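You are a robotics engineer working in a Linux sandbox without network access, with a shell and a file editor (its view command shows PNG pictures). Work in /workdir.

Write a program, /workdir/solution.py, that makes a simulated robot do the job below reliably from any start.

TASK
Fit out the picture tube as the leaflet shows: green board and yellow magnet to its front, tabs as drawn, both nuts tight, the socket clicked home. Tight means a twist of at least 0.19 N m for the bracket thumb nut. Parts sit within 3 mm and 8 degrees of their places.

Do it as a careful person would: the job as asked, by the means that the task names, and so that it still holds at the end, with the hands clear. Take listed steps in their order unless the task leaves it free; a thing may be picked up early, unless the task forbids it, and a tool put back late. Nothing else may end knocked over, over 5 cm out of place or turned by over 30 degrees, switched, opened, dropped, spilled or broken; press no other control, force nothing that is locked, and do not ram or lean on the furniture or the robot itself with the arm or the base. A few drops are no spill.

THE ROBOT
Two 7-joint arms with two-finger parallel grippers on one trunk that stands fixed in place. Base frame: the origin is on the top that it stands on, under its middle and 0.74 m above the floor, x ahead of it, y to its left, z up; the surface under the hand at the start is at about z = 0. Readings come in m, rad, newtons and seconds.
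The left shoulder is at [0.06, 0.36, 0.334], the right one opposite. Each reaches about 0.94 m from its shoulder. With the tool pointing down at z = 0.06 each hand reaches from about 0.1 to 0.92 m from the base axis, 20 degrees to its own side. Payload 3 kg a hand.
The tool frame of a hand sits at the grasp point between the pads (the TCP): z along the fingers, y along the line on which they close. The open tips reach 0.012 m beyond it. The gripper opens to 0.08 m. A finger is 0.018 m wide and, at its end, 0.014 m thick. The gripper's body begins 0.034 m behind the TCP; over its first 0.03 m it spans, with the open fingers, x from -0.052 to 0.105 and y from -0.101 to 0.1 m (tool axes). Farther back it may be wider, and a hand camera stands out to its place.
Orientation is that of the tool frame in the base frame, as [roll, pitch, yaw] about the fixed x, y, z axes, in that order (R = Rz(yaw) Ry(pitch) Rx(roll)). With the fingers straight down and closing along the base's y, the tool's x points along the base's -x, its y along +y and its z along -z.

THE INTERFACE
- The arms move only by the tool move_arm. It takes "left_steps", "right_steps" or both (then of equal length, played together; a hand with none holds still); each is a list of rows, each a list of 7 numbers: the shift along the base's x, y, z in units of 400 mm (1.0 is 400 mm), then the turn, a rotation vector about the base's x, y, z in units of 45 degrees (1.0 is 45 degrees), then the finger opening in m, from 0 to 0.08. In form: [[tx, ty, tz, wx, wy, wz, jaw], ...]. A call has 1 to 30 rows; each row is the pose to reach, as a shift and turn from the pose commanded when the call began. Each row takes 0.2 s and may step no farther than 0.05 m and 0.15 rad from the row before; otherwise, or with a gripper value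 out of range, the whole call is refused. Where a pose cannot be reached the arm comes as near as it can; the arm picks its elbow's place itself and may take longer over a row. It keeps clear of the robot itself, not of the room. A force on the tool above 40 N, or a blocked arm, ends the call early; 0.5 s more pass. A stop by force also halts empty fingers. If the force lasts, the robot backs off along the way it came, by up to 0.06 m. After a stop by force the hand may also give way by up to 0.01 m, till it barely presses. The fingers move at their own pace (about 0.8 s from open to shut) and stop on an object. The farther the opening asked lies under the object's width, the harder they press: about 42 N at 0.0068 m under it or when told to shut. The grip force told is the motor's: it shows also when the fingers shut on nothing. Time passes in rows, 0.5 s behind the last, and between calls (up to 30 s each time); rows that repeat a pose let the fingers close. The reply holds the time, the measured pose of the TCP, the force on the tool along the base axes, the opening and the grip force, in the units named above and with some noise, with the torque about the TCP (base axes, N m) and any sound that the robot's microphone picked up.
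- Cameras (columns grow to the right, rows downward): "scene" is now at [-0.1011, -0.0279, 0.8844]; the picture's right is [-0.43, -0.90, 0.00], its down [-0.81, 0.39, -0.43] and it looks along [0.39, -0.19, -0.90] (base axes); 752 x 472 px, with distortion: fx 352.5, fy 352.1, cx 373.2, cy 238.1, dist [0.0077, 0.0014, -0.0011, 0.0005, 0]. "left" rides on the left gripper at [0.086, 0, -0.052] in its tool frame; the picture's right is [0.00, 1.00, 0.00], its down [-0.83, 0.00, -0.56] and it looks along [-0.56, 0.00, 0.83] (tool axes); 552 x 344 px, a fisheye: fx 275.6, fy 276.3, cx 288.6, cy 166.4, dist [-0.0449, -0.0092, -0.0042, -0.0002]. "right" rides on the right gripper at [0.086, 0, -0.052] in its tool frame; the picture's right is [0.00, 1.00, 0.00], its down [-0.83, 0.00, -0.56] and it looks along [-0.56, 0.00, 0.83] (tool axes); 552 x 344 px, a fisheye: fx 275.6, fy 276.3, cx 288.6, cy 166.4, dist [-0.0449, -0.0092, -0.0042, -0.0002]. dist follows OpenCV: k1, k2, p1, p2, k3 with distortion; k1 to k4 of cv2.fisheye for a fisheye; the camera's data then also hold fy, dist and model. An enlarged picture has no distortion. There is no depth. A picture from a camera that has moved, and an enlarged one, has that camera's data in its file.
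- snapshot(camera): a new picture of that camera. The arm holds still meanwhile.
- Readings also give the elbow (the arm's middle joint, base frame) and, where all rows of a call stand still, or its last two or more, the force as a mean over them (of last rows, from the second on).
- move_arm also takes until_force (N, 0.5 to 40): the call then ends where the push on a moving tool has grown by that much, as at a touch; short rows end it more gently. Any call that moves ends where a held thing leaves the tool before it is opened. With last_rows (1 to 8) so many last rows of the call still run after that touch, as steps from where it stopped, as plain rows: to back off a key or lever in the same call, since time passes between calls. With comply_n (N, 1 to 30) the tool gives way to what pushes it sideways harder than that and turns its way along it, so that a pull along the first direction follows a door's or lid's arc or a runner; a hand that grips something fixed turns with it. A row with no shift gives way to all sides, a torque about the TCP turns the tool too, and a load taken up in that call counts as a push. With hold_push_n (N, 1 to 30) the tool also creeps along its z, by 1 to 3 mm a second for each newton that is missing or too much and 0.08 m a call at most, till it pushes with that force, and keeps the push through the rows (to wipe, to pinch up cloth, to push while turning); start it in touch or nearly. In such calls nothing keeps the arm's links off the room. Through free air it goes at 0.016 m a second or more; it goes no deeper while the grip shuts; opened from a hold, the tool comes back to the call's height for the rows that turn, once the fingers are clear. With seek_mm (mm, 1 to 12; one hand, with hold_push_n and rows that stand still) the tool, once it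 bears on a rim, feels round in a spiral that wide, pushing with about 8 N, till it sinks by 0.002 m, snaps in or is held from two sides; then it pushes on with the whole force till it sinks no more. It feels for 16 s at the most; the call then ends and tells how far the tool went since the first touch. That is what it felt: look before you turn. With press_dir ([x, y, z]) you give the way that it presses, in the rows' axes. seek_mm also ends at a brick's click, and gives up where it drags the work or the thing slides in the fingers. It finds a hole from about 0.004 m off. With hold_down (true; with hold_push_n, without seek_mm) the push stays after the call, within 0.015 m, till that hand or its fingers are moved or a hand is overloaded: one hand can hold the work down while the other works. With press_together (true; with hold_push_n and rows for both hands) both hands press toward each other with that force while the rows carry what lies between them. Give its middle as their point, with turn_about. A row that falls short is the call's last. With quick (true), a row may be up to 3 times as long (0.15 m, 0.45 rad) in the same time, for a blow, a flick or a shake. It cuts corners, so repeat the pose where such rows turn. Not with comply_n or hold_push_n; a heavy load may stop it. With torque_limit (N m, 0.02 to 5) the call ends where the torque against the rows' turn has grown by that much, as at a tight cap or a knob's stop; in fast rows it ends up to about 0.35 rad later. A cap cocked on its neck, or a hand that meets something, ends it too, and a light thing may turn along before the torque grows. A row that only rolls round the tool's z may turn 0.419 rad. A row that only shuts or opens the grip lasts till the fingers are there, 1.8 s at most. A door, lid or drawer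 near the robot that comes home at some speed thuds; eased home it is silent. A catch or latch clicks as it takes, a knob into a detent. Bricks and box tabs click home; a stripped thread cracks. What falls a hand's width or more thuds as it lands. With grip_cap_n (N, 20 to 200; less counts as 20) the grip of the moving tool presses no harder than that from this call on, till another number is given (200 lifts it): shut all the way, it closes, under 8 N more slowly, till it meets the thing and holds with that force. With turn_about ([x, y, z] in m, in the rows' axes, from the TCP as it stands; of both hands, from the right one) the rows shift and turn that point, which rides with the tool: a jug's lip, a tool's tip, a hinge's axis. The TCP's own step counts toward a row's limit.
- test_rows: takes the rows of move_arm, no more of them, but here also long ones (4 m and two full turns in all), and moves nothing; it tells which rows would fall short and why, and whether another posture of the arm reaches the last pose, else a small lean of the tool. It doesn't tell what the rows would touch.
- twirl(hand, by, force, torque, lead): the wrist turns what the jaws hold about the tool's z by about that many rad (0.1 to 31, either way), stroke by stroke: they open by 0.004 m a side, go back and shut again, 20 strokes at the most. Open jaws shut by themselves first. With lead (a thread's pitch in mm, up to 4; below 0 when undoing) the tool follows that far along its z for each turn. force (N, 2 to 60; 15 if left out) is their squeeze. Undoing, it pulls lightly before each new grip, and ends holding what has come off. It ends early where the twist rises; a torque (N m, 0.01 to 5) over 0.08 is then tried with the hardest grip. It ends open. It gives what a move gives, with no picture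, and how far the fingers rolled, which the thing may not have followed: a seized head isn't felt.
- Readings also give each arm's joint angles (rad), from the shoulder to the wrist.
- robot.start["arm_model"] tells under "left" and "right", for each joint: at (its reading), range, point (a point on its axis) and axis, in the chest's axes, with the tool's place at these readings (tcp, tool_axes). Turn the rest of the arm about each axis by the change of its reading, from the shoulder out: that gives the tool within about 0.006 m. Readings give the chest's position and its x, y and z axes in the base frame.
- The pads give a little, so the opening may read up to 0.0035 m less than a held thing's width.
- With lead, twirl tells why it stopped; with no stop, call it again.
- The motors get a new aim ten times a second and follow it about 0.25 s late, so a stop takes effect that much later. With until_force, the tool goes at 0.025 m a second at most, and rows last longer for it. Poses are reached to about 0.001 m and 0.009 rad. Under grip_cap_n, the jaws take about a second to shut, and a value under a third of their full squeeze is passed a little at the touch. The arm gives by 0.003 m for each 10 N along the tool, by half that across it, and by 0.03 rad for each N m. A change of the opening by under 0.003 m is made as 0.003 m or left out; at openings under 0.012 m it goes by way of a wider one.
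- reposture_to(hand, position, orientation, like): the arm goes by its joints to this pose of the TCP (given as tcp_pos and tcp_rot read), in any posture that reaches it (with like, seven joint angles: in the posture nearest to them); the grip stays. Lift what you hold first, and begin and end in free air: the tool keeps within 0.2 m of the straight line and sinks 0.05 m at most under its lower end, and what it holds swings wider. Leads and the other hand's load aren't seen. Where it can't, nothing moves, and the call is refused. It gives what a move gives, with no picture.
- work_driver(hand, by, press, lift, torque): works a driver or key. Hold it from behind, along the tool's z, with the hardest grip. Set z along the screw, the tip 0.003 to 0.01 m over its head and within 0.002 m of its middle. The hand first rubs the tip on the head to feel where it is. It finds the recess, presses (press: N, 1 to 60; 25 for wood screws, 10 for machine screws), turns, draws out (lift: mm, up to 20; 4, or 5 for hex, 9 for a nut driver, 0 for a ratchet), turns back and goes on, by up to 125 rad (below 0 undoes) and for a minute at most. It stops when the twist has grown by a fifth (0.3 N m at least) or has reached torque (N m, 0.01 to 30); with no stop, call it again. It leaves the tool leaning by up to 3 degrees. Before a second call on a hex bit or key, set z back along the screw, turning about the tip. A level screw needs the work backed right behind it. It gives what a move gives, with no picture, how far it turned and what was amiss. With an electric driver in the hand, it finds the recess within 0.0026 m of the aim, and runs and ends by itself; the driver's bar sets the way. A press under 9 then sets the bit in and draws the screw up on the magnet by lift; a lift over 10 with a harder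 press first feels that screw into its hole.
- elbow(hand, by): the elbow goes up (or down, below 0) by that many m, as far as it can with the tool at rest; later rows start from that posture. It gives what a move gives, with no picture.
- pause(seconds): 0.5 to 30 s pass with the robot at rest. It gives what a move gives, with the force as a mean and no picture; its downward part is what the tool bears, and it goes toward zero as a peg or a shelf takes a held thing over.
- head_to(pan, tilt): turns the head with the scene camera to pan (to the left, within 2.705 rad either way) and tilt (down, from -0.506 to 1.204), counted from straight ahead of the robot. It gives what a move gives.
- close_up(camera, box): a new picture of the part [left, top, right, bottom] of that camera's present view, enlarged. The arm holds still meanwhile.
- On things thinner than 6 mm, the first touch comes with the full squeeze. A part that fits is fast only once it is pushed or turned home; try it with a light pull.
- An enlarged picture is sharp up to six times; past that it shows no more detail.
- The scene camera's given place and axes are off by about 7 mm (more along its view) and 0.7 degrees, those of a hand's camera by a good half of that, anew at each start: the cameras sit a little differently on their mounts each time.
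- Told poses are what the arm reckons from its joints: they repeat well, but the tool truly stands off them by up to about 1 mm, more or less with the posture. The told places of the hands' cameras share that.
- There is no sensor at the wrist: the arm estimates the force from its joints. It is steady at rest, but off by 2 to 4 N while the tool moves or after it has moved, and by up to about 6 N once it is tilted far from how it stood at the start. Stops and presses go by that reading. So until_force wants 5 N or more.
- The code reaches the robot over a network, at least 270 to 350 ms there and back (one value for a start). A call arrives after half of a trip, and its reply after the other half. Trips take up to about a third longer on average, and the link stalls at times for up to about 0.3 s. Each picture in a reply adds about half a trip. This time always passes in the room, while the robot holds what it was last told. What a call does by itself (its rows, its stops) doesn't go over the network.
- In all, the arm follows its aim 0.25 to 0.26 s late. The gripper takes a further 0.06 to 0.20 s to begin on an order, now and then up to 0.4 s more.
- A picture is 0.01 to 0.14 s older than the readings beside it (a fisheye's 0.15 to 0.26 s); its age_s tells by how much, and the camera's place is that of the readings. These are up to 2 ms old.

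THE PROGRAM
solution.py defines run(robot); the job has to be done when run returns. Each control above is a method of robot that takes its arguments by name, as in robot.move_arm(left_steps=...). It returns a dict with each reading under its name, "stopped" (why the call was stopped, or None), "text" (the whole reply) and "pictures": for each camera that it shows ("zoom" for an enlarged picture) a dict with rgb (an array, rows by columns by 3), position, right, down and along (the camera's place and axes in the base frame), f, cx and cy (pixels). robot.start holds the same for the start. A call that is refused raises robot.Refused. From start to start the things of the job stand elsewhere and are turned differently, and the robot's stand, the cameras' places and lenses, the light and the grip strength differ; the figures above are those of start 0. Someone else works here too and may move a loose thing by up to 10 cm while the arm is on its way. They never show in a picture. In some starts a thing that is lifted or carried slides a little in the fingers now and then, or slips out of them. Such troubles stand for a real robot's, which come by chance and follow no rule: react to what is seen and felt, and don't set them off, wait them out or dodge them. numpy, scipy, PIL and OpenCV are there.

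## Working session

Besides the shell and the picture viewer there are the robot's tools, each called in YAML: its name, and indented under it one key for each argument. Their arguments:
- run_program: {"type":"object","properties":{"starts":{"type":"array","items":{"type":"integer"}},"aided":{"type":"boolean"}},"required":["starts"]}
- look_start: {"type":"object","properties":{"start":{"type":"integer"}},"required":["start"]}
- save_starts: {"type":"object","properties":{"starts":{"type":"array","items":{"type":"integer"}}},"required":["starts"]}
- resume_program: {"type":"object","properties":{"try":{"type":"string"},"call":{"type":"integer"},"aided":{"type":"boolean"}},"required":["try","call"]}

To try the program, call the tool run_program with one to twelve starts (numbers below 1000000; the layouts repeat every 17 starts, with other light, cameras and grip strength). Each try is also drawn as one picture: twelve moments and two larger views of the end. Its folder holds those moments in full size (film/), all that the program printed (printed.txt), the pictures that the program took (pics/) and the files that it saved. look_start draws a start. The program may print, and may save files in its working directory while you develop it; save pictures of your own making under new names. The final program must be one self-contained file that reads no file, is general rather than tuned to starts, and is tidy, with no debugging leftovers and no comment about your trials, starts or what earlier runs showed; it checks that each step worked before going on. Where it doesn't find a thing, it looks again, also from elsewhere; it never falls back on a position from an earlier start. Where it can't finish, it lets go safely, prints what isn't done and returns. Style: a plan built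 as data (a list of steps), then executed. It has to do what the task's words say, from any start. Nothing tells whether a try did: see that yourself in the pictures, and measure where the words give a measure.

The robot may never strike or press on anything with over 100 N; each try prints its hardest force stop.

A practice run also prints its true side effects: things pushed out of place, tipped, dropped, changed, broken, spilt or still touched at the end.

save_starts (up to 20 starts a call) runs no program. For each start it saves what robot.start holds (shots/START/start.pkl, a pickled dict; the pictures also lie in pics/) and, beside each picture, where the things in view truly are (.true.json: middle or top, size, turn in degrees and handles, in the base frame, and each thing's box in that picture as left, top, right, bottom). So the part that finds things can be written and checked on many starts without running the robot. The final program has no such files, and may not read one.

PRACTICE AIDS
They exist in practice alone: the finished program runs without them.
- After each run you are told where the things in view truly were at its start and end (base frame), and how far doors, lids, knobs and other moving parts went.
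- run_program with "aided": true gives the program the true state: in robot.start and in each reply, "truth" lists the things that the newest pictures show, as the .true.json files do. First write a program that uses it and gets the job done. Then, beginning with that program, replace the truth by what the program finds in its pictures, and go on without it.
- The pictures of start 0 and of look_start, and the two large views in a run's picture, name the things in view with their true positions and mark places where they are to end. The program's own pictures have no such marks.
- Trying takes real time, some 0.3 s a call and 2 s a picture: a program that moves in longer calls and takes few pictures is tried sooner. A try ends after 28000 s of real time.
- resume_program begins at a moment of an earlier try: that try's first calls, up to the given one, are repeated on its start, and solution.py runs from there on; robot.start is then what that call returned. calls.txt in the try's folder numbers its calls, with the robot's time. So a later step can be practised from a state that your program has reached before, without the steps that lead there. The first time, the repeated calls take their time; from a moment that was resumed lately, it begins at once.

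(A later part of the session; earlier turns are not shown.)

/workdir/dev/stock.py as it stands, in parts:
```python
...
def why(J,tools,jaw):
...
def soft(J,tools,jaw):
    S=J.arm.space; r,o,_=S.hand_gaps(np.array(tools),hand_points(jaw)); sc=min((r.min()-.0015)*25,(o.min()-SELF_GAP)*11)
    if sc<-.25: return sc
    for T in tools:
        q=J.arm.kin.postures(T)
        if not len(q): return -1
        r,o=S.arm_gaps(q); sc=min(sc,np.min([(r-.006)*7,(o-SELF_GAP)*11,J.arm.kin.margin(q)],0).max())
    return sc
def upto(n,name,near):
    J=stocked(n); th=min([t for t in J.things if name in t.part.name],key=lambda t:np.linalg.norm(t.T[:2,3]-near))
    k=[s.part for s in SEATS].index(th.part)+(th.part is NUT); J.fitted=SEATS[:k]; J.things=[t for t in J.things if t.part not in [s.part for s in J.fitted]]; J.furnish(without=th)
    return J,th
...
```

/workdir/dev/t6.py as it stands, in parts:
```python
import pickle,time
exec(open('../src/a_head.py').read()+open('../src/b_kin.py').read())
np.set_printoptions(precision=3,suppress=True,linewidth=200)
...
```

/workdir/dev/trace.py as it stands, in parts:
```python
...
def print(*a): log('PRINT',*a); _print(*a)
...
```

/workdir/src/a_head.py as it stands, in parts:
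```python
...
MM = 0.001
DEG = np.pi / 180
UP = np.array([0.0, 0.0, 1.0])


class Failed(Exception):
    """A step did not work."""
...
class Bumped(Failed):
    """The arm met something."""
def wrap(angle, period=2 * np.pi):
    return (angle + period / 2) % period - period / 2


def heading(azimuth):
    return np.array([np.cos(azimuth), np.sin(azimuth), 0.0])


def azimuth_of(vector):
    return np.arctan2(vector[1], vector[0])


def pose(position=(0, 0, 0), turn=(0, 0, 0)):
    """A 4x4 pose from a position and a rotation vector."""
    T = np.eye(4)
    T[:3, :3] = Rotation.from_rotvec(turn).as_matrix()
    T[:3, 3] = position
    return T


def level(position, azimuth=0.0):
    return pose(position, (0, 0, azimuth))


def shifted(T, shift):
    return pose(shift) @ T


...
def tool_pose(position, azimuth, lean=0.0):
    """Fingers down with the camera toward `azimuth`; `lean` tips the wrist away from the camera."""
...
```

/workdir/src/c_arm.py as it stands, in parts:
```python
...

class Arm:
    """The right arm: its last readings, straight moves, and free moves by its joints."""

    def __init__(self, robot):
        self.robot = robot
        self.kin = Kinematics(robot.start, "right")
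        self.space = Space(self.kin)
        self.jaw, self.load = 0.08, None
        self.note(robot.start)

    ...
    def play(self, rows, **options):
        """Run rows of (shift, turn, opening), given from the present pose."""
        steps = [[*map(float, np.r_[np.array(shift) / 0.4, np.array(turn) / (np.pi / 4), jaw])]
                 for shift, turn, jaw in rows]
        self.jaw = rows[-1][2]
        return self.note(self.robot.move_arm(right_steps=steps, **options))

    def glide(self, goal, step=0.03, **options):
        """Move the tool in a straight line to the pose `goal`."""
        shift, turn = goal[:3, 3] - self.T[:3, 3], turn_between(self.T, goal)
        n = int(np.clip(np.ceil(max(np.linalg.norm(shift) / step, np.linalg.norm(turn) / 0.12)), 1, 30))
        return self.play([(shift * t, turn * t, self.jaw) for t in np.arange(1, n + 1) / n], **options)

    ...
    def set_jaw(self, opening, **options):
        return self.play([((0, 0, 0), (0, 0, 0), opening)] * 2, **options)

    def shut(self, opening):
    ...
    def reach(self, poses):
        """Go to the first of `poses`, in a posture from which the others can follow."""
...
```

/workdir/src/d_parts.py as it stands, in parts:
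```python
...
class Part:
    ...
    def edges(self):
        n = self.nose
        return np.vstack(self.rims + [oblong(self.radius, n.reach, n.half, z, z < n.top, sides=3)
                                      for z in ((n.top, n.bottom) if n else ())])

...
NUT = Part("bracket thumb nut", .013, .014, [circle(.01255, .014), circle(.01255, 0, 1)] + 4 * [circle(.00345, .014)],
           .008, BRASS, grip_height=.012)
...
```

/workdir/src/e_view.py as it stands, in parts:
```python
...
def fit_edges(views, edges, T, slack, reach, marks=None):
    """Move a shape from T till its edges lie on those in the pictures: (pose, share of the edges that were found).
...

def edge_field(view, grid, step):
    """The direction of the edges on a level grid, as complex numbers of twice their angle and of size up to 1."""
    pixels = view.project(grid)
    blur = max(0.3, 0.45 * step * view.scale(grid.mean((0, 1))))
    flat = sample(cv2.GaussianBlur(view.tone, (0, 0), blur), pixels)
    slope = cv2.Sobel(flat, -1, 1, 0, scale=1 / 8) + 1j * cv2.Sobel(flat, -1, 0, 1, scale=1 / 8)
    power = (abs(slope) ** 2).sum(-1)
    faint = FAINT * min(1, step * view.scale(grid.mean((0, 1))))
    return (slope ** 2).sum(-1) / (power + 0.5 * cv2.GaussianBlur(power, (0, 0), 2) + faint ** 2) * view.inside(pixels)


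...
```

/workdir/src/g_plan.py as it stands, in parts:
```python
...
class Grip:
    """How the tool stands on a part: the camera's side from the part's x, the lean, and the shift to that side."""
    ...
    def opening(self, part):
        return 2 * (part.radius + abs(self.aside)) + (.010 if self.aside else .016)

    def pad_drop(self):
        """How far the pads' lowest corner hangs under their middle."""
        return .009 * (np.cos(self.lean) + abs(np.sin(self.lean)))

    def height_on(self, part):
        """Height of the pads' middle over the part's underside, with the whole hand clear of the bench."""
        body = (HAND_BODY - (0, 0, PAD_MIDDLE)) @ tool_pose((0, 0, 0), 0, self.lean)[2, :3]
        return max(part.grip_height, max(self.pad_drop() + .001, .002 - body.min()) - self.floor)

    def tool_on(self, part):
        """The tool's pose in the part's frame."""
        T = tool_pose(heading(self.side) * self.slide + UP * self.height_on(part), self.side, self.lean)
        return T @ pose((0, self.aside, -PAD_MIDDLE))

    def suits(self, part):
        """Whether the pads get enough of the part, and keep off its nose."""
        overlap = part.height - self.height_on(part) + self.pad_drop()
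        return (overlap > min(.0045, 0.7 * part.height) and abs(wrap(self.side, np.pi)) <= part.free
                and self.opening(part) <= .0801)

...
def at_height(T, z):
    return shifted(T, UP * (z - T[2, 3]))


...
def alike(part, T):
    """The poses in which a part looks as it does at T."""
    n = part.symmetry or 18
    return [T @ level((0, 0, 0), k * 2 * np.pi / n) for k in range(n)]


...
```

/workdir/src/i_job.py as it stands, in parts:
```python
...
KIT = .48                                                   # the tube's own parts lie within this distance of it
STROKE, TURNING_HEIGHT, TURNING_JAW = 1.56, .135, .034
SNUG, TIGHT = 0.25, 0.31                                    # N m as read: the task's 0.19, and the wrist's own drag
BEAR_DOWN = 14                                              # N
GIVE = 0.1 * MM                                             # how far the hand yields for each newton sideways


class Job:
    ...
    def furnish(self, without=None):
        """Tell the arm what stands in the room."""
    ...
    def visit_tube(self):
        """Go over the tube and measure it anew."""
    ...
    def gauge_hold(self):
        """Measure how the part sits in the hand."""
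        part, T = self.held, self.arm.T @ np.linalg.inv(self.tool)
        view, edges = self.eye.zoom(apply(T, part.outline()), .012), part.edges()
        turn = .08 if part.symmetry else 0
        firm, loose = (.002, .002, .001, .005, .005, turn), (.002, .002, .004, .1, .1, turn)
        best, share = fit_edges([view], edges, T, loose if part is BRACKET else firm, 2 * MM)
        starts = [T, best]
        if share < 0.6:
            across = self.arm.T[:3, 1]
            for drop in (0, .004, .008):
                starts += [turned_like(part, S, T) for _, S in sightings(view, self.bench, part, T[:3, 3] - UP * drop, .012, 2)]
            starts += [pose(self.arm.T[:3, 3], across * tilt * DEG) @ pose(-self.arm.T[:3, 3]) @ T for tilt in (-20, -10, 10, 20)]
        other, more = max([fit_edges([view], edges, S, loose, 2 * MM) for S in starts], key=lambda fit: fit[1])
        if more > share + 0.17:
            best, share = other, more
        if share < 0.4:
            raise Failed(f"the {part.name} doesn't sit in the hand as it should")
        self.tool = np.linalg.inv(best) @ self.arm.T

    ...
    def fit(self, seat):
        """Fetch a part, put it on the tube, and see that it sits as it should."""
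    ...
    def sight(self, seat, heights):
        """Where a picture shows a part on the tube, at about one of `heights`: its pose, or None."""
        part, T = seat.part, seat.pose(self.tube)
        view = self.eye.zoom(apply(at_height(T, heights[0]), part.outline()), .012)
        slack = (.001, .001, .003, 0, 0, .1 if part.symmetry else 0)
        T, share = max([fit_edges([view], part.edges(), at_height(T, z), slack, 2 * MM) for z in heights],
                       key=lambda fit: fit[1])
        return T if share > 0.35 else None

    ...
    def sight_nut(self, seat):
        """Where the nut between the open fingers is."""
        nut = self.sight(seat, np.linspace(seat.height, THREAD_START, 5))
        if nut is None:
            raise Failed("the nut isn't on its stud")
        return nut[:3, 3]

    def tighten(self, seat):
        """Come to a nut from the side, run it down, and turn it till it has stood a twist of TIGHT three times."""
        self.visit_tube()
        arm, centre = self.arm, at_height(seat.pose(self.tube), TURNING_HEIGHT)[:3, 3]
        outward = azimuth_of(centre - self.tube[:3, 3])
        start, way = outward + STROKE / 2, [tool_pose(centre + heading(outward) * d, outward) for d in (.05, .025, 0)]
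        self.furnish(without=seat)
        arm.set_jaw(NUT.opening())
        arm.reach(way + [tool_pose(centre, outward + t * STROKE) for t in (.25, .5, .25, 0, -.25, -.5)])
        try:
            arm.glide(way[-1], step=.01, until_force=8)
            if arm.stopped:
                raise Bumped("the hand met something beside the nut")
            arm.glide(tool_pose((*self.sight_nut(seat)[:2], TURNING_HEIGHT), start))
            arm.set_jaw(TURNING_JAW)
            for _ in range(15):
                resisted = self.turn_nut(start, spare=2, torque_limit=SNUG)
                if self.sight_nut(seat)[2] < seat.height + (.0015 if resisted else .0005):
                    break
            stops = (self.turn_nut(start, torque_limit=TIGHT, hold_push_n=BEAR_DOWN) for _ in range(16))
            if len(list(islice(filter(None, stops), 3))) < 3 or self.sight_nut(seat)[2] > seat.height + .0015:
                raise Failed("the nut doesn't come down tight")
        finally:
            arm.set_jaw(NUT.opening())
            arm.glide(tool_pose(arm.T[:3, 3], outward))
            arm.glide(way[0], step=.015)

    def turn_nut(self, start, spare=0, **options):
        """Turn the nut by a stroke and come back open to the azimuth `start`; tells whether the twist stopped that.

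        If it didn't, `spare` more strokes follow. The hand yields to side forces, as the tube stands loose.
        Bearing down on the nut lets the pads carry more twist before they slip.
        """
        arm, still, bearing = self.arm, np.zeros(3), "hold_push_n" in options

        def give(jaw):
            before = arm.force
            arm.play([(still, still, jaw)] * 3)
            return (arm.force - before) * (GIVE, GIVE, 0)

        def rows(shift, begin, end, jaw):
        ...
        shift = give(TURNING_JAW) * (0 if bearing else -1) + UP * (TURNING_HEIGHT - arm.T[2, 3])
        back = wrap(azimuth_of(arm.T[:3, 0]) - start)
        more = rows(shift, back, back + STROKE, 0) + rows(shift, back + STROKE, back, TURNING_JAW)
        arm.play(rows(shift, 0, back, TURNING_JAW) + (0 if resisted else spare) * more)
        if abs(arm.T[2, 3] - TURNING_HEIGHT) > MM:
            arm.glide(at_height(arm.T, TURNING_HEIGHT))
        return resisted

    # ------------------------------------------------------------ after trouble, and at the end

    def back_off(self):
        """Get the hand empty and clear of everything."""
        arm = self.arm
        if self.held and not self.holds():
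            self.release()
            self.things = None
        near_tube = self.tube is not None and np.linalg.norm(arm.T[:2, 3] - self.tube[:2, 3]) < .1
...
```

```bash
cd /workdir; cp -r src /tmp/src_before; python3 - <<'EOF'
import re
p='src/i_job.py'; s=open(p).read()
a=s.index('    def tighten(self, seat):'); b=s.index('    # ------------------------------------------------------------ after trouble')
new='''    def tighten(self, seat):
        """Come to a nut from the side, run it down and pull it tight."""
        self.visit_tube()
        arm, centre = self.arm, at_height(seat.pose(self.tube), SPIN_HEIGHT)[:3, 3]
        outward = azimuth_of(centre - self.tube[:3, 3])
        way = [tool_pose(centre + heading(outward) * d, outward) for d in (.05, .025, 0)]
        self.furnish(without=seat)
        arm.set_jaw(NUT.opening())
        arm.reach(way + [tool_pose(centre, outward + t * STROKE) for t in (.25, .5, .25, 0, -.25, -.5)])
        try:
            arm.glide(way[-1], step=.01, until_force=8)
            if arm.stopped:
                raise Bumped("the hand met something beside the nut")
            arm.glide(tool_pose((*self.sight_nut(seat)[:2], SPIN_HEIGHT), outward + STROKE / 2))
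            arm.set_jaw(TURNING_JAW)
            seated = (self.spin_nut(seat) < seat.height + .0012 for _ in range(16))
            if not happens(seated, times=3):
                raise Failed("the nut doesn't come down")
            if not happens((self.wrench_nut(outward, rows=4, torque_limit=TIGHT) for _ in range(16)), times=2):
                raise Failed("the nut doesn't get tight")
            for _ in range(3):                              # a stop by torque may turn the nut back a little
                self.wrench_nut(outward, rows=12)
        finally:
            arm.set_jaw(NUT.opening())
            arm.glide(tool_pose((*arm.T[:2, 3], SPIN_HEIGHT), outward))
            arm.glide(way[0], step=.015)

    def take_nut(self):
        """Shut the fingers on the nut; gives the shift that eases the push from the side, as the tube stands loose."""
        shift = self.arm.yield_for(0)
        if abs(self.arm.width - 2 * NUT.radius) > .004:
            raise Failed("the nut isn't between the fingers")
        return shift

    def spin_nut(self, seat):
        """Turn the nut by three strokes, and see how high it then is."""
        arm, start = self.arm, azimuth_of(self.arm.T[:3, 0])

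        def roll(shift, begin, end, jaw):
            return [(shift, -UP * (begin + (end - begin) * t), jaw) for t in (0, .25, .5, .75, 1, 1)]

        arm.play(roll(self.take_nut(), 0, STROKE, 0))
        shift = UP * (SPIN_HEIGHT - arm.T[2, 3]) - arm.yield_for(TURNING_JAW)
        back = wrap(azimuth_of(arm.T[:3, 0]) - start)
        again = roll(shift, back, back + STROKE, 0) + roll(shift, back + STROKE, back, TURNING_JAW)
        arm.play(roll(shift, 0, back, TURNING_JAW) + 2 * again)
        return self.sight_nut(seat)[2]

    def wrench_nut(self, outward, rows, **options):
        """Take the nut low and turn it by a short stroke; tells whether the twist stopped that.

        The hand bears down meanwhile, so that the pads carry more twist before they slip.
        """
        arm, start = self.arm, tool_pose((*self.arm.T[:2, 3], WRENCH_HEIGHT), outward + WRENCH_STROKE / 2)
        arm.glide(start)
        shift = self.take_nut()
        turns = np.r_[np.zeros(5), np.linspace(0, WRENCH_STROKE, rows + 1), WRENCH_STROKE]
        arm.play([(shift, -UP * turn, 0) for turn in turns], hold_push_n=BEAR_DOWN, **options)
        resisted = "torque" in (arm.stopped or "")
        unbend = UP * np.clip(arm.force[2], 0, BEAR_DOWN) * SPRING[2]
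        arm.play([(unbend, STILL, jaw) for jaw in (0, TURNING_JAW, TURNING_JAW)])
        return resisted

'''
s=s[:a]+new+s[b:]
s=s.replace('''STROKE, TURNING_HEIGHT, TURNING_JAW = 1.56, .135, .034
SNUG, TIGHT = 0.25, 0.31                                    # N m as read: the task's 0.19, and the wrist's own drag
BEAR_DOWN = 14                                              # N
GIVE = 0.1 * MM                                             # how far the hand yields for each newton sideways
''','''STROKE, SPIN_HEIGHT, TURNING_JAW = 1.56, .135, .034
WRENCH_STROKE, WRENCH_HEIGHT = 0.7, .129
TIGHT = 0.28                                                # N m as read: the task's 0.19, and the wrist's own drag
BEAR_DOWN = 15                                              # N


def happens(outcomes, times):
    """Whether so many of the outcomes are true; no more of them are drawn than that takes."""
    return len(list(islice(filter(None, outcomes), times))) == times
''')
# yaw
s=s.replace('''        other, more = max([fit_edges([view], edges, S, loose, 2 * MM) for S in starts], key=lambda fit: fit[1])
        if more > share + 0.17:
            best, share = other, more
''','''        other, more = best_fit(view, edges, starts, loose, 2 * MM)
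        if more > share + 0.17:
            best, share = other, more
        if part.nose:
            best, share = fit_turn(view, part, best, firm)
''')
s=s.replace('''        T, share = max([fit_edges([view], part.edges(), at_height(T, z), slack, 2 * MM) for z in heights],
                       key=lambda fit: fit[1])
''','''        T, share = best_fit(view, part.edges(), [at_height(T, z) for z in heights], slack, 2 * MM)
        if part.nose:
            T, share = fit_turn(view, part, T, slack)
''')
open(p,'w').write(s)

p='src/e_view.py'; s=open(p).read()
s=s.replace('''def edge_field(view''','''def best_fit(view, edges, starts, slack, reach):
    return max((fit_edges([view], edges, T, slack, reach) for T in starts), key=lambda fit: fit[1])


def fit_turn(view, part, T, slack):
    """Fit a part anew from several turns, as the edges of its nose are easily taken for one another."""
    starts = [T @ level((0, 0, 0), turn * DEG) for turn in range(-12, 13, 4)]
    return best_fit(view, part.edges(), starts, slack, 1.5 * MM)


def edge_field(view''',1)
open(p,'w').write(s)

p='src/c_arm.py'; s=open(p).read()
s=s.replace('''class Arm:
''','''SPRING = np.array([.1, .1, .3]) * MM                        # how far the upright hand is bent aside by each newton


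class Arm:
''',1)
s=s.replace('''        return self.play([((0, 0, 0), (0, 0, 0), opening)] * 2, **options)
''','''        return self.play([(STILL, STILL, opening)] * 2, **options)

    def yield_for(self, opening):
        """Set the fingers, and tell the shift that would undo the change in the push from the side."""
        before = self.force
        self.play([(STILL, STILL, opening)] * 3)
        return (self.force - before) * SPRING * (1, 1, 0)
''')
open(p,'w').write(s)
p='src/a_head.py'; s=open(p).read()
s=s.replace('UP = np.array([0.0, 0.0, 1.0])\n','UP, STILL = np.array([0.0, 0.0, 1.0]), np.zeros(3)\n')
open(p,'w').write(s)
EOF
sed -i 's/level((0, 0, 0), /level(STILL, /g' /dev/null; cat dev/w8.py; cat dev/w1.py; cat dev/common.py; grep -c "isn't in the hand" runs/0{34,42}_start*/printed.txt
```

```text
exec(open('/workdir/dev/stock.py').read())
from scipy.optimize import minimize
CASES={'A':(8,'nut',(.153,-.422)),'B':(5,'yoke',(.128,-.475)),'C':(6,'yoke',(.118,-.239)),'D':(6,'red',(.091,-.479)),'F':(5,'cushion',(.082,.005))}
def setup(c,bare):
    n,name,near=CASES[c]
    if not bare: return upto(n,name,near)
    J=stocked(n); th=min([t for t in J.things if name in t.part.name],key=lambda t:np.linalg.norm(t.T[:2,3]-near)); J.furnish(without=th); return J,th
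if __name__=='__main__':
  for c in sys.argv[1]:
    for bare in (0,1):
        J,th=setup(c,bare); part=th.part
        def tools(x):
            g=Grip(x[0]*DEG,x[1]*DEG,x[2]*MM,0,x[3]*MM); T=th.T@g.tool_on(part)
            return g,[shifted(T,UP*h) for h in (0,.03,.06)]
        def f(x):
            g,t=tools(x); return soft(J,t,g.opening(part)) if g.suits(part) else -9
        res=sorted([(f(x),x) for x in [(s,l,sl,a) for s in range(0,360,10) for l in (-30,-20,-10,0,15,30,45,55) for sl in (-6,6) for a in (0,-10,10,-25,25)]],reverse=True)
        seen=[]
        for sc,x in res:
            if len(seen)<2 and all(abs(wrap((x[0]-y[0])*DEG))>.8 for y in seen):
                seen.append(x); x=np.array(x,float); rng=np.random.default_rng(0)
                for k in range(150):
                    y=x+rng.normal(0,1,4)*(4,3,1,3)*(1 if k<80 else .4); y[2]=np.clip(y[2],-6,6); v=f(y)
                    if v>sc: sc,x=v,y
                g,t=tools(x); print(c,bare,'%.3f'%sc,np.round(x),'az %.0f'%(azimuth_of(t[0][:3,0])/DEG),why(J,t,g.opening(part)),flush=True)
exec(open('/workdir/dev/stock.py').read())
def fm(c): return '%.3f'%c.score+(' s%.0f l%.0f sl%.0f a%.0f'%(c.grip.side/DEG,c.grip.lean/DEG,c.grip.slide/MM,c.grip.aside/MM) if c.grip else '')
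for n in map(int,sys.argv[1:]):
    J=stocked(n); t0=time.time(); k=0
    for seat in SEATS:
        part=seat.part; t=time.time()
        direct,detour,thing=max([(*J.ways(seat,th),th) for th in J.things if th.part is part],key=lambda w:max(w[0].score,.3*w[1].score))
        k+=direct.score<=.6*detour.score
        if max(direct.score,detour.score)<.06 or (part is BRACKET and detour.score): print('%d %-10s %s direct %s detour %s %.0fs'%(n,part.name[-10:],thing.T[:2,3],fm(direct),fm(detour),time.time()-t))
        J.things.remove(thing); J.fitted.append(seat)
    print(n,'detours',k,'%.0fs'%(time.time()-t0),end='; ')
import pickle,time,json,sys,os,glob
exec(''.join(open(f).read() for f in sorted(glob.glob('/workdir/src/[a-y]_*.py'))))
np.set_printoptions(precision=3,suppress=True,linewidth=200)
PARTS={p.name:p for p in (CUSHION,YOKE,BRACKET,NUT,RED,BLUE,MAGNET,TRAP,SOCKET)}
class Fake:
    class Refused(Exception): pass
    def __init__(s,n): s.start=pickle.load(open(f'/workdir/shots/{n}/start.pkl','rb'))
def part_pose(t):
    p=PARTS[t['name']]; az=(t['yaw']-(0 if p is BRACKET else 90))*DEG
    c=np.array(t['centre'],float); c[2]=t['foot_top_z'][0] if 'foot_top_z' in t else p.lies_at[0]
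    if p.nose: c-=heading(az)*(p.nose.reach-max(p.radius,p.foot))/2
    return level(c,az)
def truth(n):
    T={}
    for c in ['scene','right','left']:
        for t in json.load(open(f'/workdir/shots/{n}/pics/000_{c}.true.json'))['things']: T[(t['name'],tuple(t['centre']))]=t
    return list(T.values())
TY={0:-.4,1:-.25,2:-.45,3:-.4,4:-.25,5:-.35,6:-.4,7:-.35,8:-.35,9:-.35,10:-.4,11:-.35,12:-.35,13:-.45,14:-.35,15:-.45,16:-.35}
def fixed_room(things,ty):
    room=[Block((0.125,ty-0.323),0,(0.135,0.055),0.105),Block((0.15,ty-0.6),0,(0.1,0.2),0.11),Block((0.414,ty-0.565),0,(0.097,0.21),0.265)]
    for t in things:
        if t['name']=='picture tube leaflet': room.append(Block(t['centre'],(t['yaw']+90)*DEG,(0.097,0.21),0.265))
        if t['name']=='bracket rest': room.append(Block(t['centre'],t['yaw']*DEG,(0.022,0.045),0.014))
    return room
def all_truth(n):
    """things of a layout"""
    return truth(n)
def load(f): return pickle.load(open(f,'rb'))
runs/034_start1/printed.txt:0
runs/034_start10/printed.txt:0
runs/034_start13/printed.txt:0
runs/034_start15/printed.txt:0
runs/034_start16/printed.txt:0
runs/034_start4/printed.txt:2
runs/042_start0/printed.txt:0
runs/042_start1/printed.txt:0
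runs/042_start11/printed.txt:0
runs/042_start12/printed.txt:0
runs/042_start14/printed.txt:0
runs/042_start16/printed.txt:0
runs/042_start2/printed.txt:0
runs/042_start3/printed.txt:0
runs/042_start5/printed.txt:0
runs/042_start6/printed.txt:0
runs/042_start7/printed.txt:1
runs/042_start9/printed.txt:0sed: couldn't edit /dev/null: not a regular file
```

```bash
cd /workdir; grep -n "#" runs/046_start11/log.txt | sed -n '330,345p' | cut -c1-200; cat runs/046_start11/printed.txt | cut -c1-200 | head -20; cat runs/043_start0/printed.txt | cut -c1-250 | head
```

```text
504:   #329 move_a t=982 (1.8) p=[0.2575, -0.286, 0.127] w=0.0343 g=0 F=[0.4, 2.7, 1.5] Tz=0.08 
505:   #330 move_a t=983 (0.9) p=[0.2571, -0.2855, 0.1287] w=0.0343 g=0 F=[-0.4, 2.2, 2.3] Tz=-0.03 
506:   #331 move_a t=984 (2.6) p=[0.2574, -0.2852, 0.1287] w=0.0253 g=22 F=[2.0, 3.4, 2.1] Tz=-0.11 
507:   #332 move_a t=987 (6.8) p=[0.2571, -0.2848, 0.1277] w=0.0253 g=22 F=[1.1, 2.2, 9.2] Tz=0.05 
508:   #333 move_a t=989 (3.1) p=[0.2571, -0.2848, 0.1276] w=0.0343 g=0 F=[1.2, 2.8, 0.6] Tz=-0.05 
509:   #334 snapshot 
510:   #335 move_a t=991 (1.1) p=[0.2571, -0.2848, 0.1276] w=0.0343 g=0 F=[0.9, 2.8, 0.8] Tz=-0.06 
511:   #336 move_a t=993 (1.7) p=[0.2571, -0.2853, 0.1272] w=0.0343 g=0 F=[0.9, 1.3, 1.1] Tz=-0.07 
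512:   #337 move_a t=994 (0.9) p=[0.2575, -0.2852, 0.129] w=0.0343 g=0 F=[1.5, 1.5, 0.5] Tz=-0.13 
513:   #338 move_a t=995 (2.1) p=[0.2575, -0.285, 0.1291] w=0.0253 g=22 F=[1.8, 1.8, 0.5] Tz=-0.18 
514:   #339 move_a t=998 (5.6) p=[0.257, -0.2855, 0.1277] w=0.0253 g=22 F=[-1.6, -2.7, 8.9] Tz=0.02 
515:   #340 move_a t=1000 (2.9) p=[0.257, -0.2855, 0.1276] w=0.0343 g=0 F=[0.0, 2.8, 1.0] Tz=-0.03 
516:   #341 snapshot 
517:   #342 move_a t=1002 (0.9) p=[0.257, -0.2855, 0.1276] w=0.0343 g=0 F=[0.1, 3.1, 0.6] Tz=-0.04 
518:   #343 move_a t=1004 (1.7) p=[0.257, -0.2845, 0.1264] w=0.0343 g=0 F=[0.9, 1.3, 1.1] Tz=-0.01 
519:   #344 move_a t=1005 (1.0) p=[0.2571, -0.2857, 0.1293] w=0.0343 g=0 F=[0.9, 2.0, 1.3] Tz=0.0 
(0.135, 0, 0, 0.6, 3) 1(f0 z35.5 d0.1) 1(f2 z35.0 d0.1) 1(f1 z35.0 d0.7) tube -90.0
(0.135, 0, 14, 0.6, 3) 1(f16 z33.8 d0.4) 2(f14 z33.7 d0.2) 2(f15 z33.5 d0.6) tube -90.0
(0.135, 0, 20, 0.6, 3) 2(f19 z33.7 d0.5) 2(f19 z33.6 d0.2) 2(f18 z27.7 d0.4) tube -90.0
(0.135, 0, 20, 0.6, 10) 3(f19 z33.6 d0.6) 4(f19 z27.5 d0.9) 4(f14 z30.8 d0.5) tube -90.0
(0.14, 0.02, 30, 0.6, 3) 4(f27 z39.7 d2.1) 4(f3 z39.8 d1.7) 5(f26 z39.7 d2.5) tube -89.0
(0.14, 0.023, 30, 0.6, 3) 4(f32 z39.4 d4.1) 4(f31 z39.4 d3.3) 4(f28 z39.2 d1.1) tube -89.0
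(0.14, 0.021, 35, 0.6, 3, True) 4(f1 z39.6 d0.7) 4(f5 z39.7 d1.4) 4(f6 z39.6 d0.6) tube -89.0
(0.135, 0, 0, 0.6, 10) 0(f2 z35.0 d0.1) 1(f2 z34.4 d0.1) 0(f1 z35.2 d0.2) tube -89.0
(0.129, 0, 0, 0.6, 3) 1(f0 z29.5 d0.1) 2(f4 z29.1 d0.9) 1(f2 z28.8 d0.8) tube -89.0
(0.129, 0, 10, 0.6, 3) 2(f9 z27.7 d0.4) 2(f9 z27.7 d0.9) 3(f9 z27.7 d0.7) tube -89.0
(0.129, 0, 15, 0.6, 3) 3(f15 z27.6 d1.6) 3(f14 z27.6 d0.8) 4(f15 z27.7 d0.1) tube -89.0
(0.129, 0, 15, 0.6, 10) 4(f15 z27.2 d2.4) 5(f18 z25.9 d0.8) 6(f13 z27.7 d0.4) tube -89.0
(0.129, 0, 20, 0.6, 3) 6(f21 z27.5 d1.1) 7(f22 z27.6 d0.7) 7(f0 z25.8 d1.1) tube -92.0
(0.129, 0, 26, 0.6, 3) 7(f4 z26.0 d1.2) 7(f3 z25.8 d1.5) 7(f2 z25.7 d1.1) tube -92.0
(0.128, 0, 22, 0.6, 3, True) 7(f2 z25.9 d1.1) 7(f28 z27.1 d0.7) 8(f26 z27.3 d0.4) tube -91.0
The picture tube is fitted out.
0 118.7 (21.0, 0.126); 0 118.0 (121.0, 0.125); 0 117.2 (-149.0, 0.124); 0 116.5 (-58.0, 0.123); 0 115.8 (32.0, 0.123); 0 115.1 (122.0, 0.122); 0 114.3 (-149.0, 0.121); 0 113.4 (-59.0, 0.12); 
cap 20 press 0 2 2 1 *1 1 1 tube -90.0
cap 20 press 14 0 *0 0 *-1 tube -90.0
cap 20 press 22 *-1 -1 *-1 tube -91.0
cap 30 press 0 -2 *7 *0 tube -95.0
cap 30 press 14 -2 *-2 *-2 tube -95.0
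cap 200 press 0 *-10 -10 *-11 tube -95.0
cap 200 press 14 *-11 *-11 *-11 tube -95.0
cap 200 press 22 *-12 *-12 tube -95.00 118.1 (-34.0, 0.126); 0 118.0 (55.0, 0.125); 0 116.8 (146.0, 0.124); 0 116.0 (-125.0, 0.123); 0 115.5 (-35.0, 0.123); 0 114.3 (56.0, 0.122); 0 112.9 (146.0, 0.121); 
cap 20 press 0 151 62 -28 -41 -41 -41 tube -95.0
```

```bash
cd /workdir; cat > dev/w9.py <<'EOF'
exec(open('/workdir/dev/stock.py').read())
CASES={'A':(8,'nut',(.153,-.422),None),'B':(6,'nut',(.3,-.6),(.148,-.437))}
def setup(c):
    n,name,near,to=CASES[c]
    J,th=upto(n,name,near)
    if to: th.T=level((*to,0))
    return J,th
for c in sys.argv[1]:
    J,th=setup(c); part=th.part; print(c,'tube',J.tube[:2,3],'nut',th.T[:2,3],[ (t.part.name[:8],t.T[:2,3].round(2).tolist()) for t in J.things if np.linalg.norm(t.T[:2,3]-th.T[:2,3])<.15])
    for mode in ('base','rise','roll'):
        def tools(x):
            g=Grip(x[0]*DEG,x[1]*DEG,x[2]*MM,0,x[3]*MM); T=th.T@g.tool_on(part)
            T=shifted(T,UP*x[4]*MM); T=pose(T[:3,3],heading(azimuth_of(T[:3,0]))*x[5]*DEG)@pose(-T[:3,3])@T
            return g,[shifted(T,UP*h) for h in (0,.03,.06)]
        def f(x):
            g,t=tools(x); ov=part.height-g.height_on(part)+g.pad_drop()-x[4]*MM
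            return soft(J,t,g.opening(part)) if g.suits(part) and ov>.0045 and x[4]>=0 else -9
        res=sorted([(f(x),x) for x in [(s,l,sl,a,r,0) for s in range(0,360,15) for l in (-20,0,20,35,45,55) for sl in (-6,6) for a in (0,-12,12,-25,25) for r in ((0,) if mode=='base' else (4,))]],reverse=True)
        seen=[]
        for sc,x in res:
            if len(seen)<2 and all(abs(wrap((x[0]-y[0])*DEG))>.8 for y in seen):
                seen.append(x); x=np.array(x,float); rng=np.random.default_rng(0)
                for k in range(250):
                    y=x+rng.normal(0,1,6)*(4,3,1,3,1*(mode!='base'),2*(mode=='roll'))*(1 if k<120 else .4); y[2]=np.clip(y[2],-6,6); y[5]=np.clip(y[5],-10,10); v=f(y)
                    if v>sc: sc,x=v,y
                g,t=tools(x); print(' ',mode,'%.3f'%sc,np.round(x),'az %.0f'%(azimuth_of(t[0][:3,0])/DEG),why(J,t,g.opening(part)),flush=True)
EOF
export OMP_NUM_THREADS=1; (python3 dev/w9.py A > /tmp/a.txt 2>&1 &  python3 dev/w9.py B > /tmp/b.txt 2>&1; wait); cat /tmp/a.txt /tmp/b.txt
```

```text
A tube [ 0.257 -0.35 ] nut [ 0.153 -0.422] []
  base -0.057 [97. 57. -6.  4.  0.  0.] az 97 own 17 | Block@[ 0.31 -0.47] 2.9; Block@[ 0.26 -0.35] 4.8; Block@[ 0.26 -0.35] 0.2; Pillar@[ 0.26 -0.42] -0.4 | r-1 o40 m0.05; r14 o36 m0.22; r30 o38 m0.20
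  base -0.066 [349. -22.  -3.  22.   0.   0.] az -11 own 16 | Block@[ 0.31 -0.47] 3.5; Block@[ 0.26 -0.35] 5.0; Block@[ 0.26 -0.35] 6.2; Pillar@[ 0.26 -0.35] 2.4; Block@[ 0.24 -0.35] 2.4; Block@[ 0.26 -0.35] 0.4 | r-3 o23 m0.16; r9 o40 m0.19; r23 o34 m0.12
  rise -0.056 [97. 57. -6.  6.  1.  0.] az 97 own 17 | Block@[ 0.31 -0.47] 0.6; Block@[ 0.26 -0.35] 1.6; Block@[ 0.26 -0.35] -0.7; Pillar@[ 0.26 -0.42] -0.4 | r-2 o36 m0.01; r13 o38 m0.24; r28 o41 m0.20
  rise -0.049 [348. -19.   2.  22.   6.   0.] az -12 own 18 | Block@[ 0.26 -0.35] 5.4; Block@[ 0.26 -0.35] 6.6; Pillar@[ 0.26 -0.35] 3.3; Block@[ 0.24 -0.35] 1.8; Block@[ 0.26 -0.35] 7.0 | r-1 o37 m0.01; r15 o40 m0.20; r30 o34 m0.13
  roll -0.059 [96. 56. -6.  1.  3. -1.] az 98 own 17 | Block@[ 0.31 -0.47] 6.0; Pillar@[ 0.26 -0.42] 6.8; Block@[ 0.26 -0.35] 0.3; Pillar@[ 0.26 -0.42] -0.7 | r1 o38 m0.08; r17 o31 m0.22; r35 o34 m0.18
  roll -0.006 [344. -20.   1.  21.   5.  10.] az -13 own 21 | Block@[ 0.26 -0.35] 7.1; Block@[ 0.24 -0.35] 6.2 | r5 o40 m0.01; r14 o40 m0.12; r33 o37 m0.08
B tube [ 0.258 -0.4  ] nut [ 0.148 -0.437] [('red cent', [0.09, -0.48])]
  base -0.074 [ 97.  57.  -6. -15.   0.   0.] az 97 own 15 | Block@[ 0.26 -0.4 ] -1.3 | r18 o38 m0.28; r32 o30 m0.25; r42 o33 m0.22
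  base -0.037 [340. -21.  -6.  22.   0.   0.] az -20 own 19 | Block@[ 0.26 -0.4 ] 3.5; Block@[ 0.26 -0.4 ] 5.3; Pillar@[ 0.26 -0.4 ] 2.8; Block@[ 0.24 -0.4 ] 3.3; Block@[ 0.26 -0.4 ] 0.0; Pillar@[ 0.26 -0.47] 4.4; Pillar@[ 0.09 -0.48] 5.3 | r12 o40 m0.22; r12 o40 m0.18; r25 o35 m0.12
  rise -0.008 [339. -22.  -3.  21.   4.   0.] az -21 own 21 | Block@[ 0.26 -0.4 ] 1.3; Block@[ 0.26 -0.4 ] 4.7; Pillar@[ 0.26 -0.4 ] 5.0; Block@[ 0.24 -0.4 ] 5.5; Block@[ 0.26 -0.4 ] 1.2; Pillar@[ 0.26 -0.47] 5.6; Pillar@[ 0.09 -0.48] 7.5 | r8 o41 m0.02; r13 o35 m0.17; r26 o37 m0.10
  rise -0.077 [ 98.  56.  -5. -15.   0.   0.] az 98 own 15 | Block@[ 0.26 -0.4 ] 4.0; Block@[ 0.26 -0.4 ] -1.6 | r21 o37 m0.27; r35 o29 m0.22; r44 o31 m0.17
  roll 0.003 [339. -21.  -2.  21.   8.   3.] az -20 own 22 | Block@[ 0.26 -0.4 ] 5.8; Pillar@[ 0.26 -0.4 ] 4.7; Block@[ 0.24 -0.4 ] 2.0; Block@[ 0.26 -0.4 ] 1.6; Pillar@[ 0.26 -0.47] 6.2; Pillar@[ 0.09 -0.48] 7.9 | r12 o40 m0.17; r17 o40 m0.15; r30 o36 m0.09
  roll -0.081 [ 99.  58.  -5. -15.   0.  -8.] az 111 own 15 | Block@[ 0.26 -0.4 ] -1.7 | r14 o33 m0.23; r14 o25 m0.13; r43 o27 m0.20
```

```bash
cd /workdir; cat > dev/w10.py <<'EOF'
exec(open('/workdir/dev/w9.py').read().split('for c in sys.argv')[0])
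for c in sys.argv[1]:
    J,th=setup(c); part=th.part
    for lean in (0,-10,-20,15,30,45,60):
        res=[]
        for s in range(0,360,6):
            for sg in (1,-1):
                for (dx,dy) in [(0,4),(3,3),(4,0),(-3,3),(-4,0)]:
                    ex=(np.sign(dx) if lean==0 else np.sign(lean))*9
                    T=tool_pose(th.T[:3,3]+UP*part.height+heading(s*DEG)*dx*MM,s*DEG,lean*DEG)@pose((ex*MM,sg*(54+dy)*MM,-.012))
                    t=[shifted(T,UP*h) for h in (0,.03)]
                    res.append((soft(J,t,.08),s,sg,dx,dy,t))
        res.sort(key=lambda r:-r[0]); r=res[0]; print(c,lean,'%.3f'%r[0],r[1:5],why(J,r[5],.08),flush=True)
EOF
export OMP_NUM_THREADS=1; (python3 dev/w10.py A > /tmp/a.txt 2>&1 &  python3 dev/w10.py B > /tmp/b.txt 2>&1; wait); cat /tmp/a.txt /tmp/b.txt
```

```text
A 0 0.006 (336, 1, 4, 0) own 23 |  | r49 o29 m0.09; r49 o29 m0.06
A -10 -0.094 (336, 1, 4, 0) own 13 |  | r43 o35 m0.15; r43 o34 m0.12
A -20 0.012 (336, 1, 4, 0) own 23 |  | r20 o40 m0.26; r23 o35 m0.18
A 15 -0.123 (168, -1, -3, 3) own 11 |  | r20 o36 m0.17; r26 o27 m0.14
A 30 -0.050 (168, -1, 0, 4) own 18 | Block@[ 0.26 -0.35] -0.5 | r17 o41 m0.09; r17 o34 m0.05
A 45 -0.107 (144, -1, -3, 3) own 12 | Block@[ 0.26 -0.35] 3.9; Block@[ 0.26 -0.35] 3.2; Pillar@[ 0.26 -0.42] 7.7 | r49 o29 m0.08; r47 o23 m0.01
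A 60 0.018 (138, -1, 4, 0) own 30 | Relief@[ 0.38 -0.3 ] 7.2; Block@[ 0.26 -0.35] 3.1; Block@[ 0.26 -0.35] 3.2 | r9 o40 m0.09; r24 o40 m0.13
B 0 0.049 (330, 1, 4, 0) own 28 |  | r51 o26 m0.10; r52 o26 m0.05
B -10 -0.039 (330, 1, 4, 0) own 18 |  | r33 o33 m0.15; r46 o33 m0.12
B -20 0.069 (324, 1, 3, 3) own 28 |  | r43 o40 m0.24; r43 o40 m0.17
B 15 -0.078 (162, -1, -3, 3) own 15 |  | r33 o40 m0.21; r33 o33 m0.13
B 30 -0.021 (162, -1, 4, 0) own 20 | Pillar@[ 0.26 -0.4 ] 4.5; Block@[ 0.24 -0.4 ] 4.5; Block@[ 0.26 -0.4 ] 0.6 | r5 o40 m0.07; r14 o35 m0.05
B 45 -0.099 (132, -1, -3, 3) own 13 | Block@[ 0.26 -0.4 ] -2.1; Block@[ 0.26 -0.4 ] 7.3; Block@[ 0.26 -0.4 ] -0.2; Pillar@[ 0.26 -0.47] 6.5 | r24 o31 m0.09; r24 o23 m0.02
B 60 0.024 (114, -1, 3, 3) own 24 | Block@[ 0.26 -0.4 ] 5.5; Block@[ 0.08 -0.48] 6.5 | r11 o40 m0.26; r25 o35 m0.26
```

```bash
cd /workdir; grep -l test_rows dev/*.py runs/*/solution.py 2>/dev/null | head -30; grep -h -i "too near\|near the\|itself\|collid" runs/*/printed.txt runs/*/log.txt 2>/dev/null | sed 's/[0-9.-]\+/N/g' | cut -c1-220 | sort | uniq -c | sort -rn | head -12
```

```text
dev/e1.py
dev/r1.py
runs/006_start8/solution.py
runs/008_start1/solution.py
runs/009_start1/solution.py
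runs/012_start15/solution.py
runs/015_start15/solution.py
runs/041_start15/solution.py
```

```bash
cd /workdir; cat dev/e1.py | head -70; head -c 2500 runs/041_start15/printed.txt; ls runs/041_start15 runs/040* runs/039* | head -40
```

```text
def run(robot):
    R=Logged(robot); J=Job(R); arm=J.arm; J.clear_left_hand(); J.furnish(); arm.space.room=[WALL]; arm.set_jaw(0)
    arm.reach([tool_pose((.16,0,.32),0,-35*DEG)])
    arm.reach([tool_pose((x,0,.097),0,-35*DEG) for x in (.125,.11)])
    rows=[[-.004*k/.4,0,0,0,0,0,0] for k in range(1,21)]
    print(R.test_rows(right_steps=rows)['text'][:500])
    for k in range(10):
        arm.nudge((-.007,0,0),step=.002,until_force=7); print(np.round(arm.T[:3,3],4),np.round(arm.force),arm.stopped)
        if arm.stopped: break
    R.snapshot(camera='right'); arm.nudge((.06,0,0))
every row is in reach
[0.1186 0.0003 0.0971] [ 1. -1. -1.] None
[0.1112 0.0001 0.097 ] [ 1.  0. -2.] None
[0.1036 0.0001 0.0968] [ 0.  0. -0.] None
[ 0.0969 -0.      0.0967] [ 2.  0. -1.] None
[ 0.0904 -0.0001  0.0965] [ 1. -0. -0.] None
[0.0833 0.0004 0.0966] [1. 0. 0.] None
[0.0762 0.     0.0974] [ 0.  0. -1.] None
[0.0689 0.0001 0.0973] [ 0. -1. -1.] None
[0.0617 0.0004 0.0971] [ 2. -2.  0.] None
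[0.0548 0.0003 0.097 ] [ 2. -0. -2.] None
runs/039_start1:
calls.txt
film
film.png
log.txt
meta.pkl
pics
printed.txt
solution.py
state_10.pkl

runs/040_start4:
calls.txt
film
film.png
log.txt
printed.txt
solution.py

runs/041_start15:
calls.txt
film
film.png
log.txt
pics
printed.txt
solution.py
```

```bash
cd /workdir; cat dev/r1.py | head -60; head -c 2500 runs/008_start1/printed.txt; echo; head -c 1500 runs/009_start1/printed.txt; echo ; tail -40 runs/040_start4/solution.py | cut -c1-200; head -c 1500 runs/040_start4/printed.txt
```

```text
def run(robot):
    J=Job(Logged(robot)); J.survey(); A=J.arm
    J.fit(CUSHION,.068,0); J.fit(YOKE,.076,0); J.fit(BRACKET,.108,90)
    at=J.nut(1,.113)
    print(robot.test_rows(right_steps=[[0,0,0,0,0,a,0.034] for a in (0.5,1,1.5,2,-0.5,-1,-1.5,-2)])['text'])
    for k in range(2):
        o=A.note(J.r.twirl(hand='right',by=1.5,lead=1.0,torque=0.25)); print(o['text'])
        o=J.zoom(A.T[:3,3],0.04,'tw'); print([(t['centre'],t['yaw'],t['tilt'],t['foot_top_z']) for t in o['truth'] if t['name']==NUT.name])
(180, 50) every row is in reach
(180, 40) [0.055 0.009 0.016] my gap [-0.013] (row 25: the arm would meet the robot's body; short by 0.004 m and 0.0 rad; no clear posture reaches the last pose from here; it d
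(180, 20) [0.095 0.009 0.016] my gap [-0.022] (row 17: the arm would meet the robot's body; short by 0.003 m and 0.0 rad; no clear posture reaches the last pose from here; it d
(180, 0) [0.14  0.009 0.016] my gap [-0.022] (row 8: the arm would meet the robot's body; short by 0.003 m and 0.0 rad; no clear posture reaches the last pose from here)
(150, 50) [0.06  0.009 0.016] my gap [-0.022] (row 24: the arm would meet the robot's body; short by 0.007 m and 0.0 rad; no clear posture reaches the last pose from here)
(210, 50) [0.045 0.009 0.016] my gap [-0.021] (row 27: the arm would meet the robot's body; short by 0.007 m and 0.0 rad; no clear posture reaches the last pose from here; it d
(120, 50) [0.095 0.009 0.016] my gap [-0.01] (row 17: the arm would meet the robot's body; short by 0.004 m and 0.0 rad; no clear posture reaches the last pose from here)
(240, 50) [0.085 0.009 0.016] my gap [-0.014] (row 19: the arm would meet the robot's body; short by 0.003 m and 0.0 rad; no clear posture reaches the last pose from here)
(0, 0) [0.08  0.009 0.016] my gap [-0.021] (row 20: the arm would meet the robot's body; short by 0.006 m and 0.0 rad; no clear posture reaches the last pose from here)
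(0, -20) [0.06  0.009 0.016] my gap [-0.022] (row 24: the arm would meet the robot's body; short by 0.008 m and 0.0 rad; no clear posture reaches the last pose from here; it d
(90, 0) [0.13  0.009 0.016] my gap [-0.026] (row 10: the arm would meet the robot's body; short by 0.004 m and 0.0 rad; no clear posture reaches the last pose from here)
Traceback (most recent call last):
  File "solution.py", line 633, in run
    A.reach([tool_pose((0.3,-0.42,0.1),165*DEG,45*DEG)]); print(A.joints)
    ~~~~~~~^^^^^^^^^^^^^^^^^^^^^^^^^^^^^^^^^^^^^^^^^^^^^
  File "solution.py", line 432, in reach
    raise Failed("the arm can't get there")
<run_path>.Failed: the arm can't get there

[ 0.113 -0.009 -0.365  2.665  0.007  1.271  0.005]
(165, 50) [ 0.165 -0.421  0.016] my gap [0.019] (row 15: the arm would meet the robot's body; short by 0.004 m and 0.0 rad; no clear posture reaches the last pose from here)
(165, 45) [ 0.175 -0.421  0.016] my gap [0.019] (row 13: the arm would meet the robot's body; short by 0.004 m and 0.0 rad; no clear posture reaches the last pose from here)
(165, 40) [ 0.185 -0.421  0.016] my gap [0.019] (row 11: the arm would meet the robot's body; short by 0.003 m and 0.0 rad; no clear posture reaches the last pose from here)
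(147, 50) [ 0.16  -0.421  0.016] my gap [0.017] (row 16: the arm would meet the robot's body; short by 0.006 m and 0.0 rad; no clear posture reaches the last pose from here; it d
(120, 50) [ 0.165 -0.421  0.016] my gap [0.019] (row 15: the arm would meet the robot's body; short by 0.004 m and 0.0 rad; no clear posture reaches the last pose from here; it d
(100, 50) [ 0.165 -0.421  0.016] my gap [0.012] (row 15: the arm would meet the robot's body; short by 0.007 m and 0.0 rad; no clear posture reaches the last pose from here; it d
[(np.float64(0.09648736964074207), array([-1.313,  0.252,  0.993,  2.718,  2.763, -0.488,  0.56 ])), (np.float64(0.09304101038198243), array([ 0.388,  0.237, -0.943,  2.72 , -2.741, -0.491, -0.408])), (np.float64(0.09115954368751125), array([ 1.791, -0.265, -2.102,  2.722,  2.73 , -0.493,  0.6  ]))]
[-1.307  0.246  0.986  2.721  2.768 -0.485  0.555]
(-30, -20) [ 0.17  -0.421  0.016] my g
def log(*a,**k): builtins.print(*a,file=LOG,flush=True)
class Logged:
    def __init__(s, robot):
        s.r=robot; s.start=robot.start; s.Refused=robot.Refused; s.n=0; s.truth={}; s.tag=''; s.shots=[]; s.learn(robot.start)
    def learn(s,o):
        for t in o.get('truth') or []:
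            k=t['name']
            if k=='bracket thumb nut':
                old=[q for q in s.truth if q.startswith(k)]
                near=[q for q in old if np.linalg.norm(np.subtract(s.truth[q]['centre'],t['centre']))<0.02]
                k=near[0] if near else k+str(len(old))
            s.truth[k]=t
    def __getattr__(s,name):
        f=getattr(s.r,name)
        def call(**kw):
            t=time.time()
            try: o=f(**kw)
            except s.Refused as e:
                log('   REFUSED',name,str(e)[:200],np.round(kw.get('like',[]),2).tolist()); raise
            s.n+=1; s.learn(o)
            extra=[l for l in o['text'].split('\n') if not l.startswith(('left','right_','chest','head','time','right joints allow')) and 'of its own' not in l]
            if name in('snapshot','close_up'): log('   #%d %s %s'%(s.n,name,s.tag),flush=True)
            elif 'right_tcp_pos' in o:
                log('   #%d %s t=%.0f (%.1f) p=%s w=%.4f g=%.0f F=%s Tz=%s'%(s.n,name[:6],o['time_s'],time.time()-t,o['right_tcp_pos'],o['right_width'],o['right_gripper_force'],o['right_contact_force'
            return o
        return call
import re
def run(robot):
    R=Logged(robot); arm=Arm(R); arm.jaw=.058; still=np.zeros(3)
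    print(arm.T[:3,3],arm.width)
    def st(): return '%.1f/%.0f%s'%(arm.width*1000,arm.squeeze,'S' if arm.stopped else '')
    for name,pre,goal in (('direct',.058,.0395),('near',.044,.0395),('near',.044,.0385),('cap',.044,0)):
        out=[]
        for k in range(7 if goal else 3):
            arm.set_jaw(.05); arm.set_jaw(pre)
            arm.set_jaw(goal,**({} if goal else dict(grip_cap_n=20))); s=st()
            if not goal: arm.set_jaw(.0395); s+='>'+st()
            arm.nudge(UP*.01); s+='>'+st(); arm.nudge(-UP*.01); out.append(s)
        print(name,goal,' '.join(out))
    arm.set_jaw(.058)
[ 0.1362 -0.2121  0.0158] 0.0579
direct 0.0395 40.2/4>40.2/4 40.5/4>40.5/3 40.5/3>40.5/3 40.5/2>40.5/3 40.8/3>40.8/3 40.8/3>40.8/3 40.8/3>40.8/3
near 0.0395 40.8/3>40.8/3 40.8/3>40.8/2 40.8/3>40.8/3 40.8/3>40.8/2 40.8/3>40.8/2 40.8/2>40.8/2 40.8/3>40.8/2
near 0.0385 40.2/4>40.2/4 39.9/4>39.9/5 39.6/5>39.6/6 40.2/4>40.2/4 39.9/5>39.9/5 39.6/5>39.6/5 40.2/4>40.2/4
cap 0 36.6/15>40.8/2>40.5/2 36.6/15>40.5/3>40.5/3 36.6/16>40.5/3>40.5/3
```

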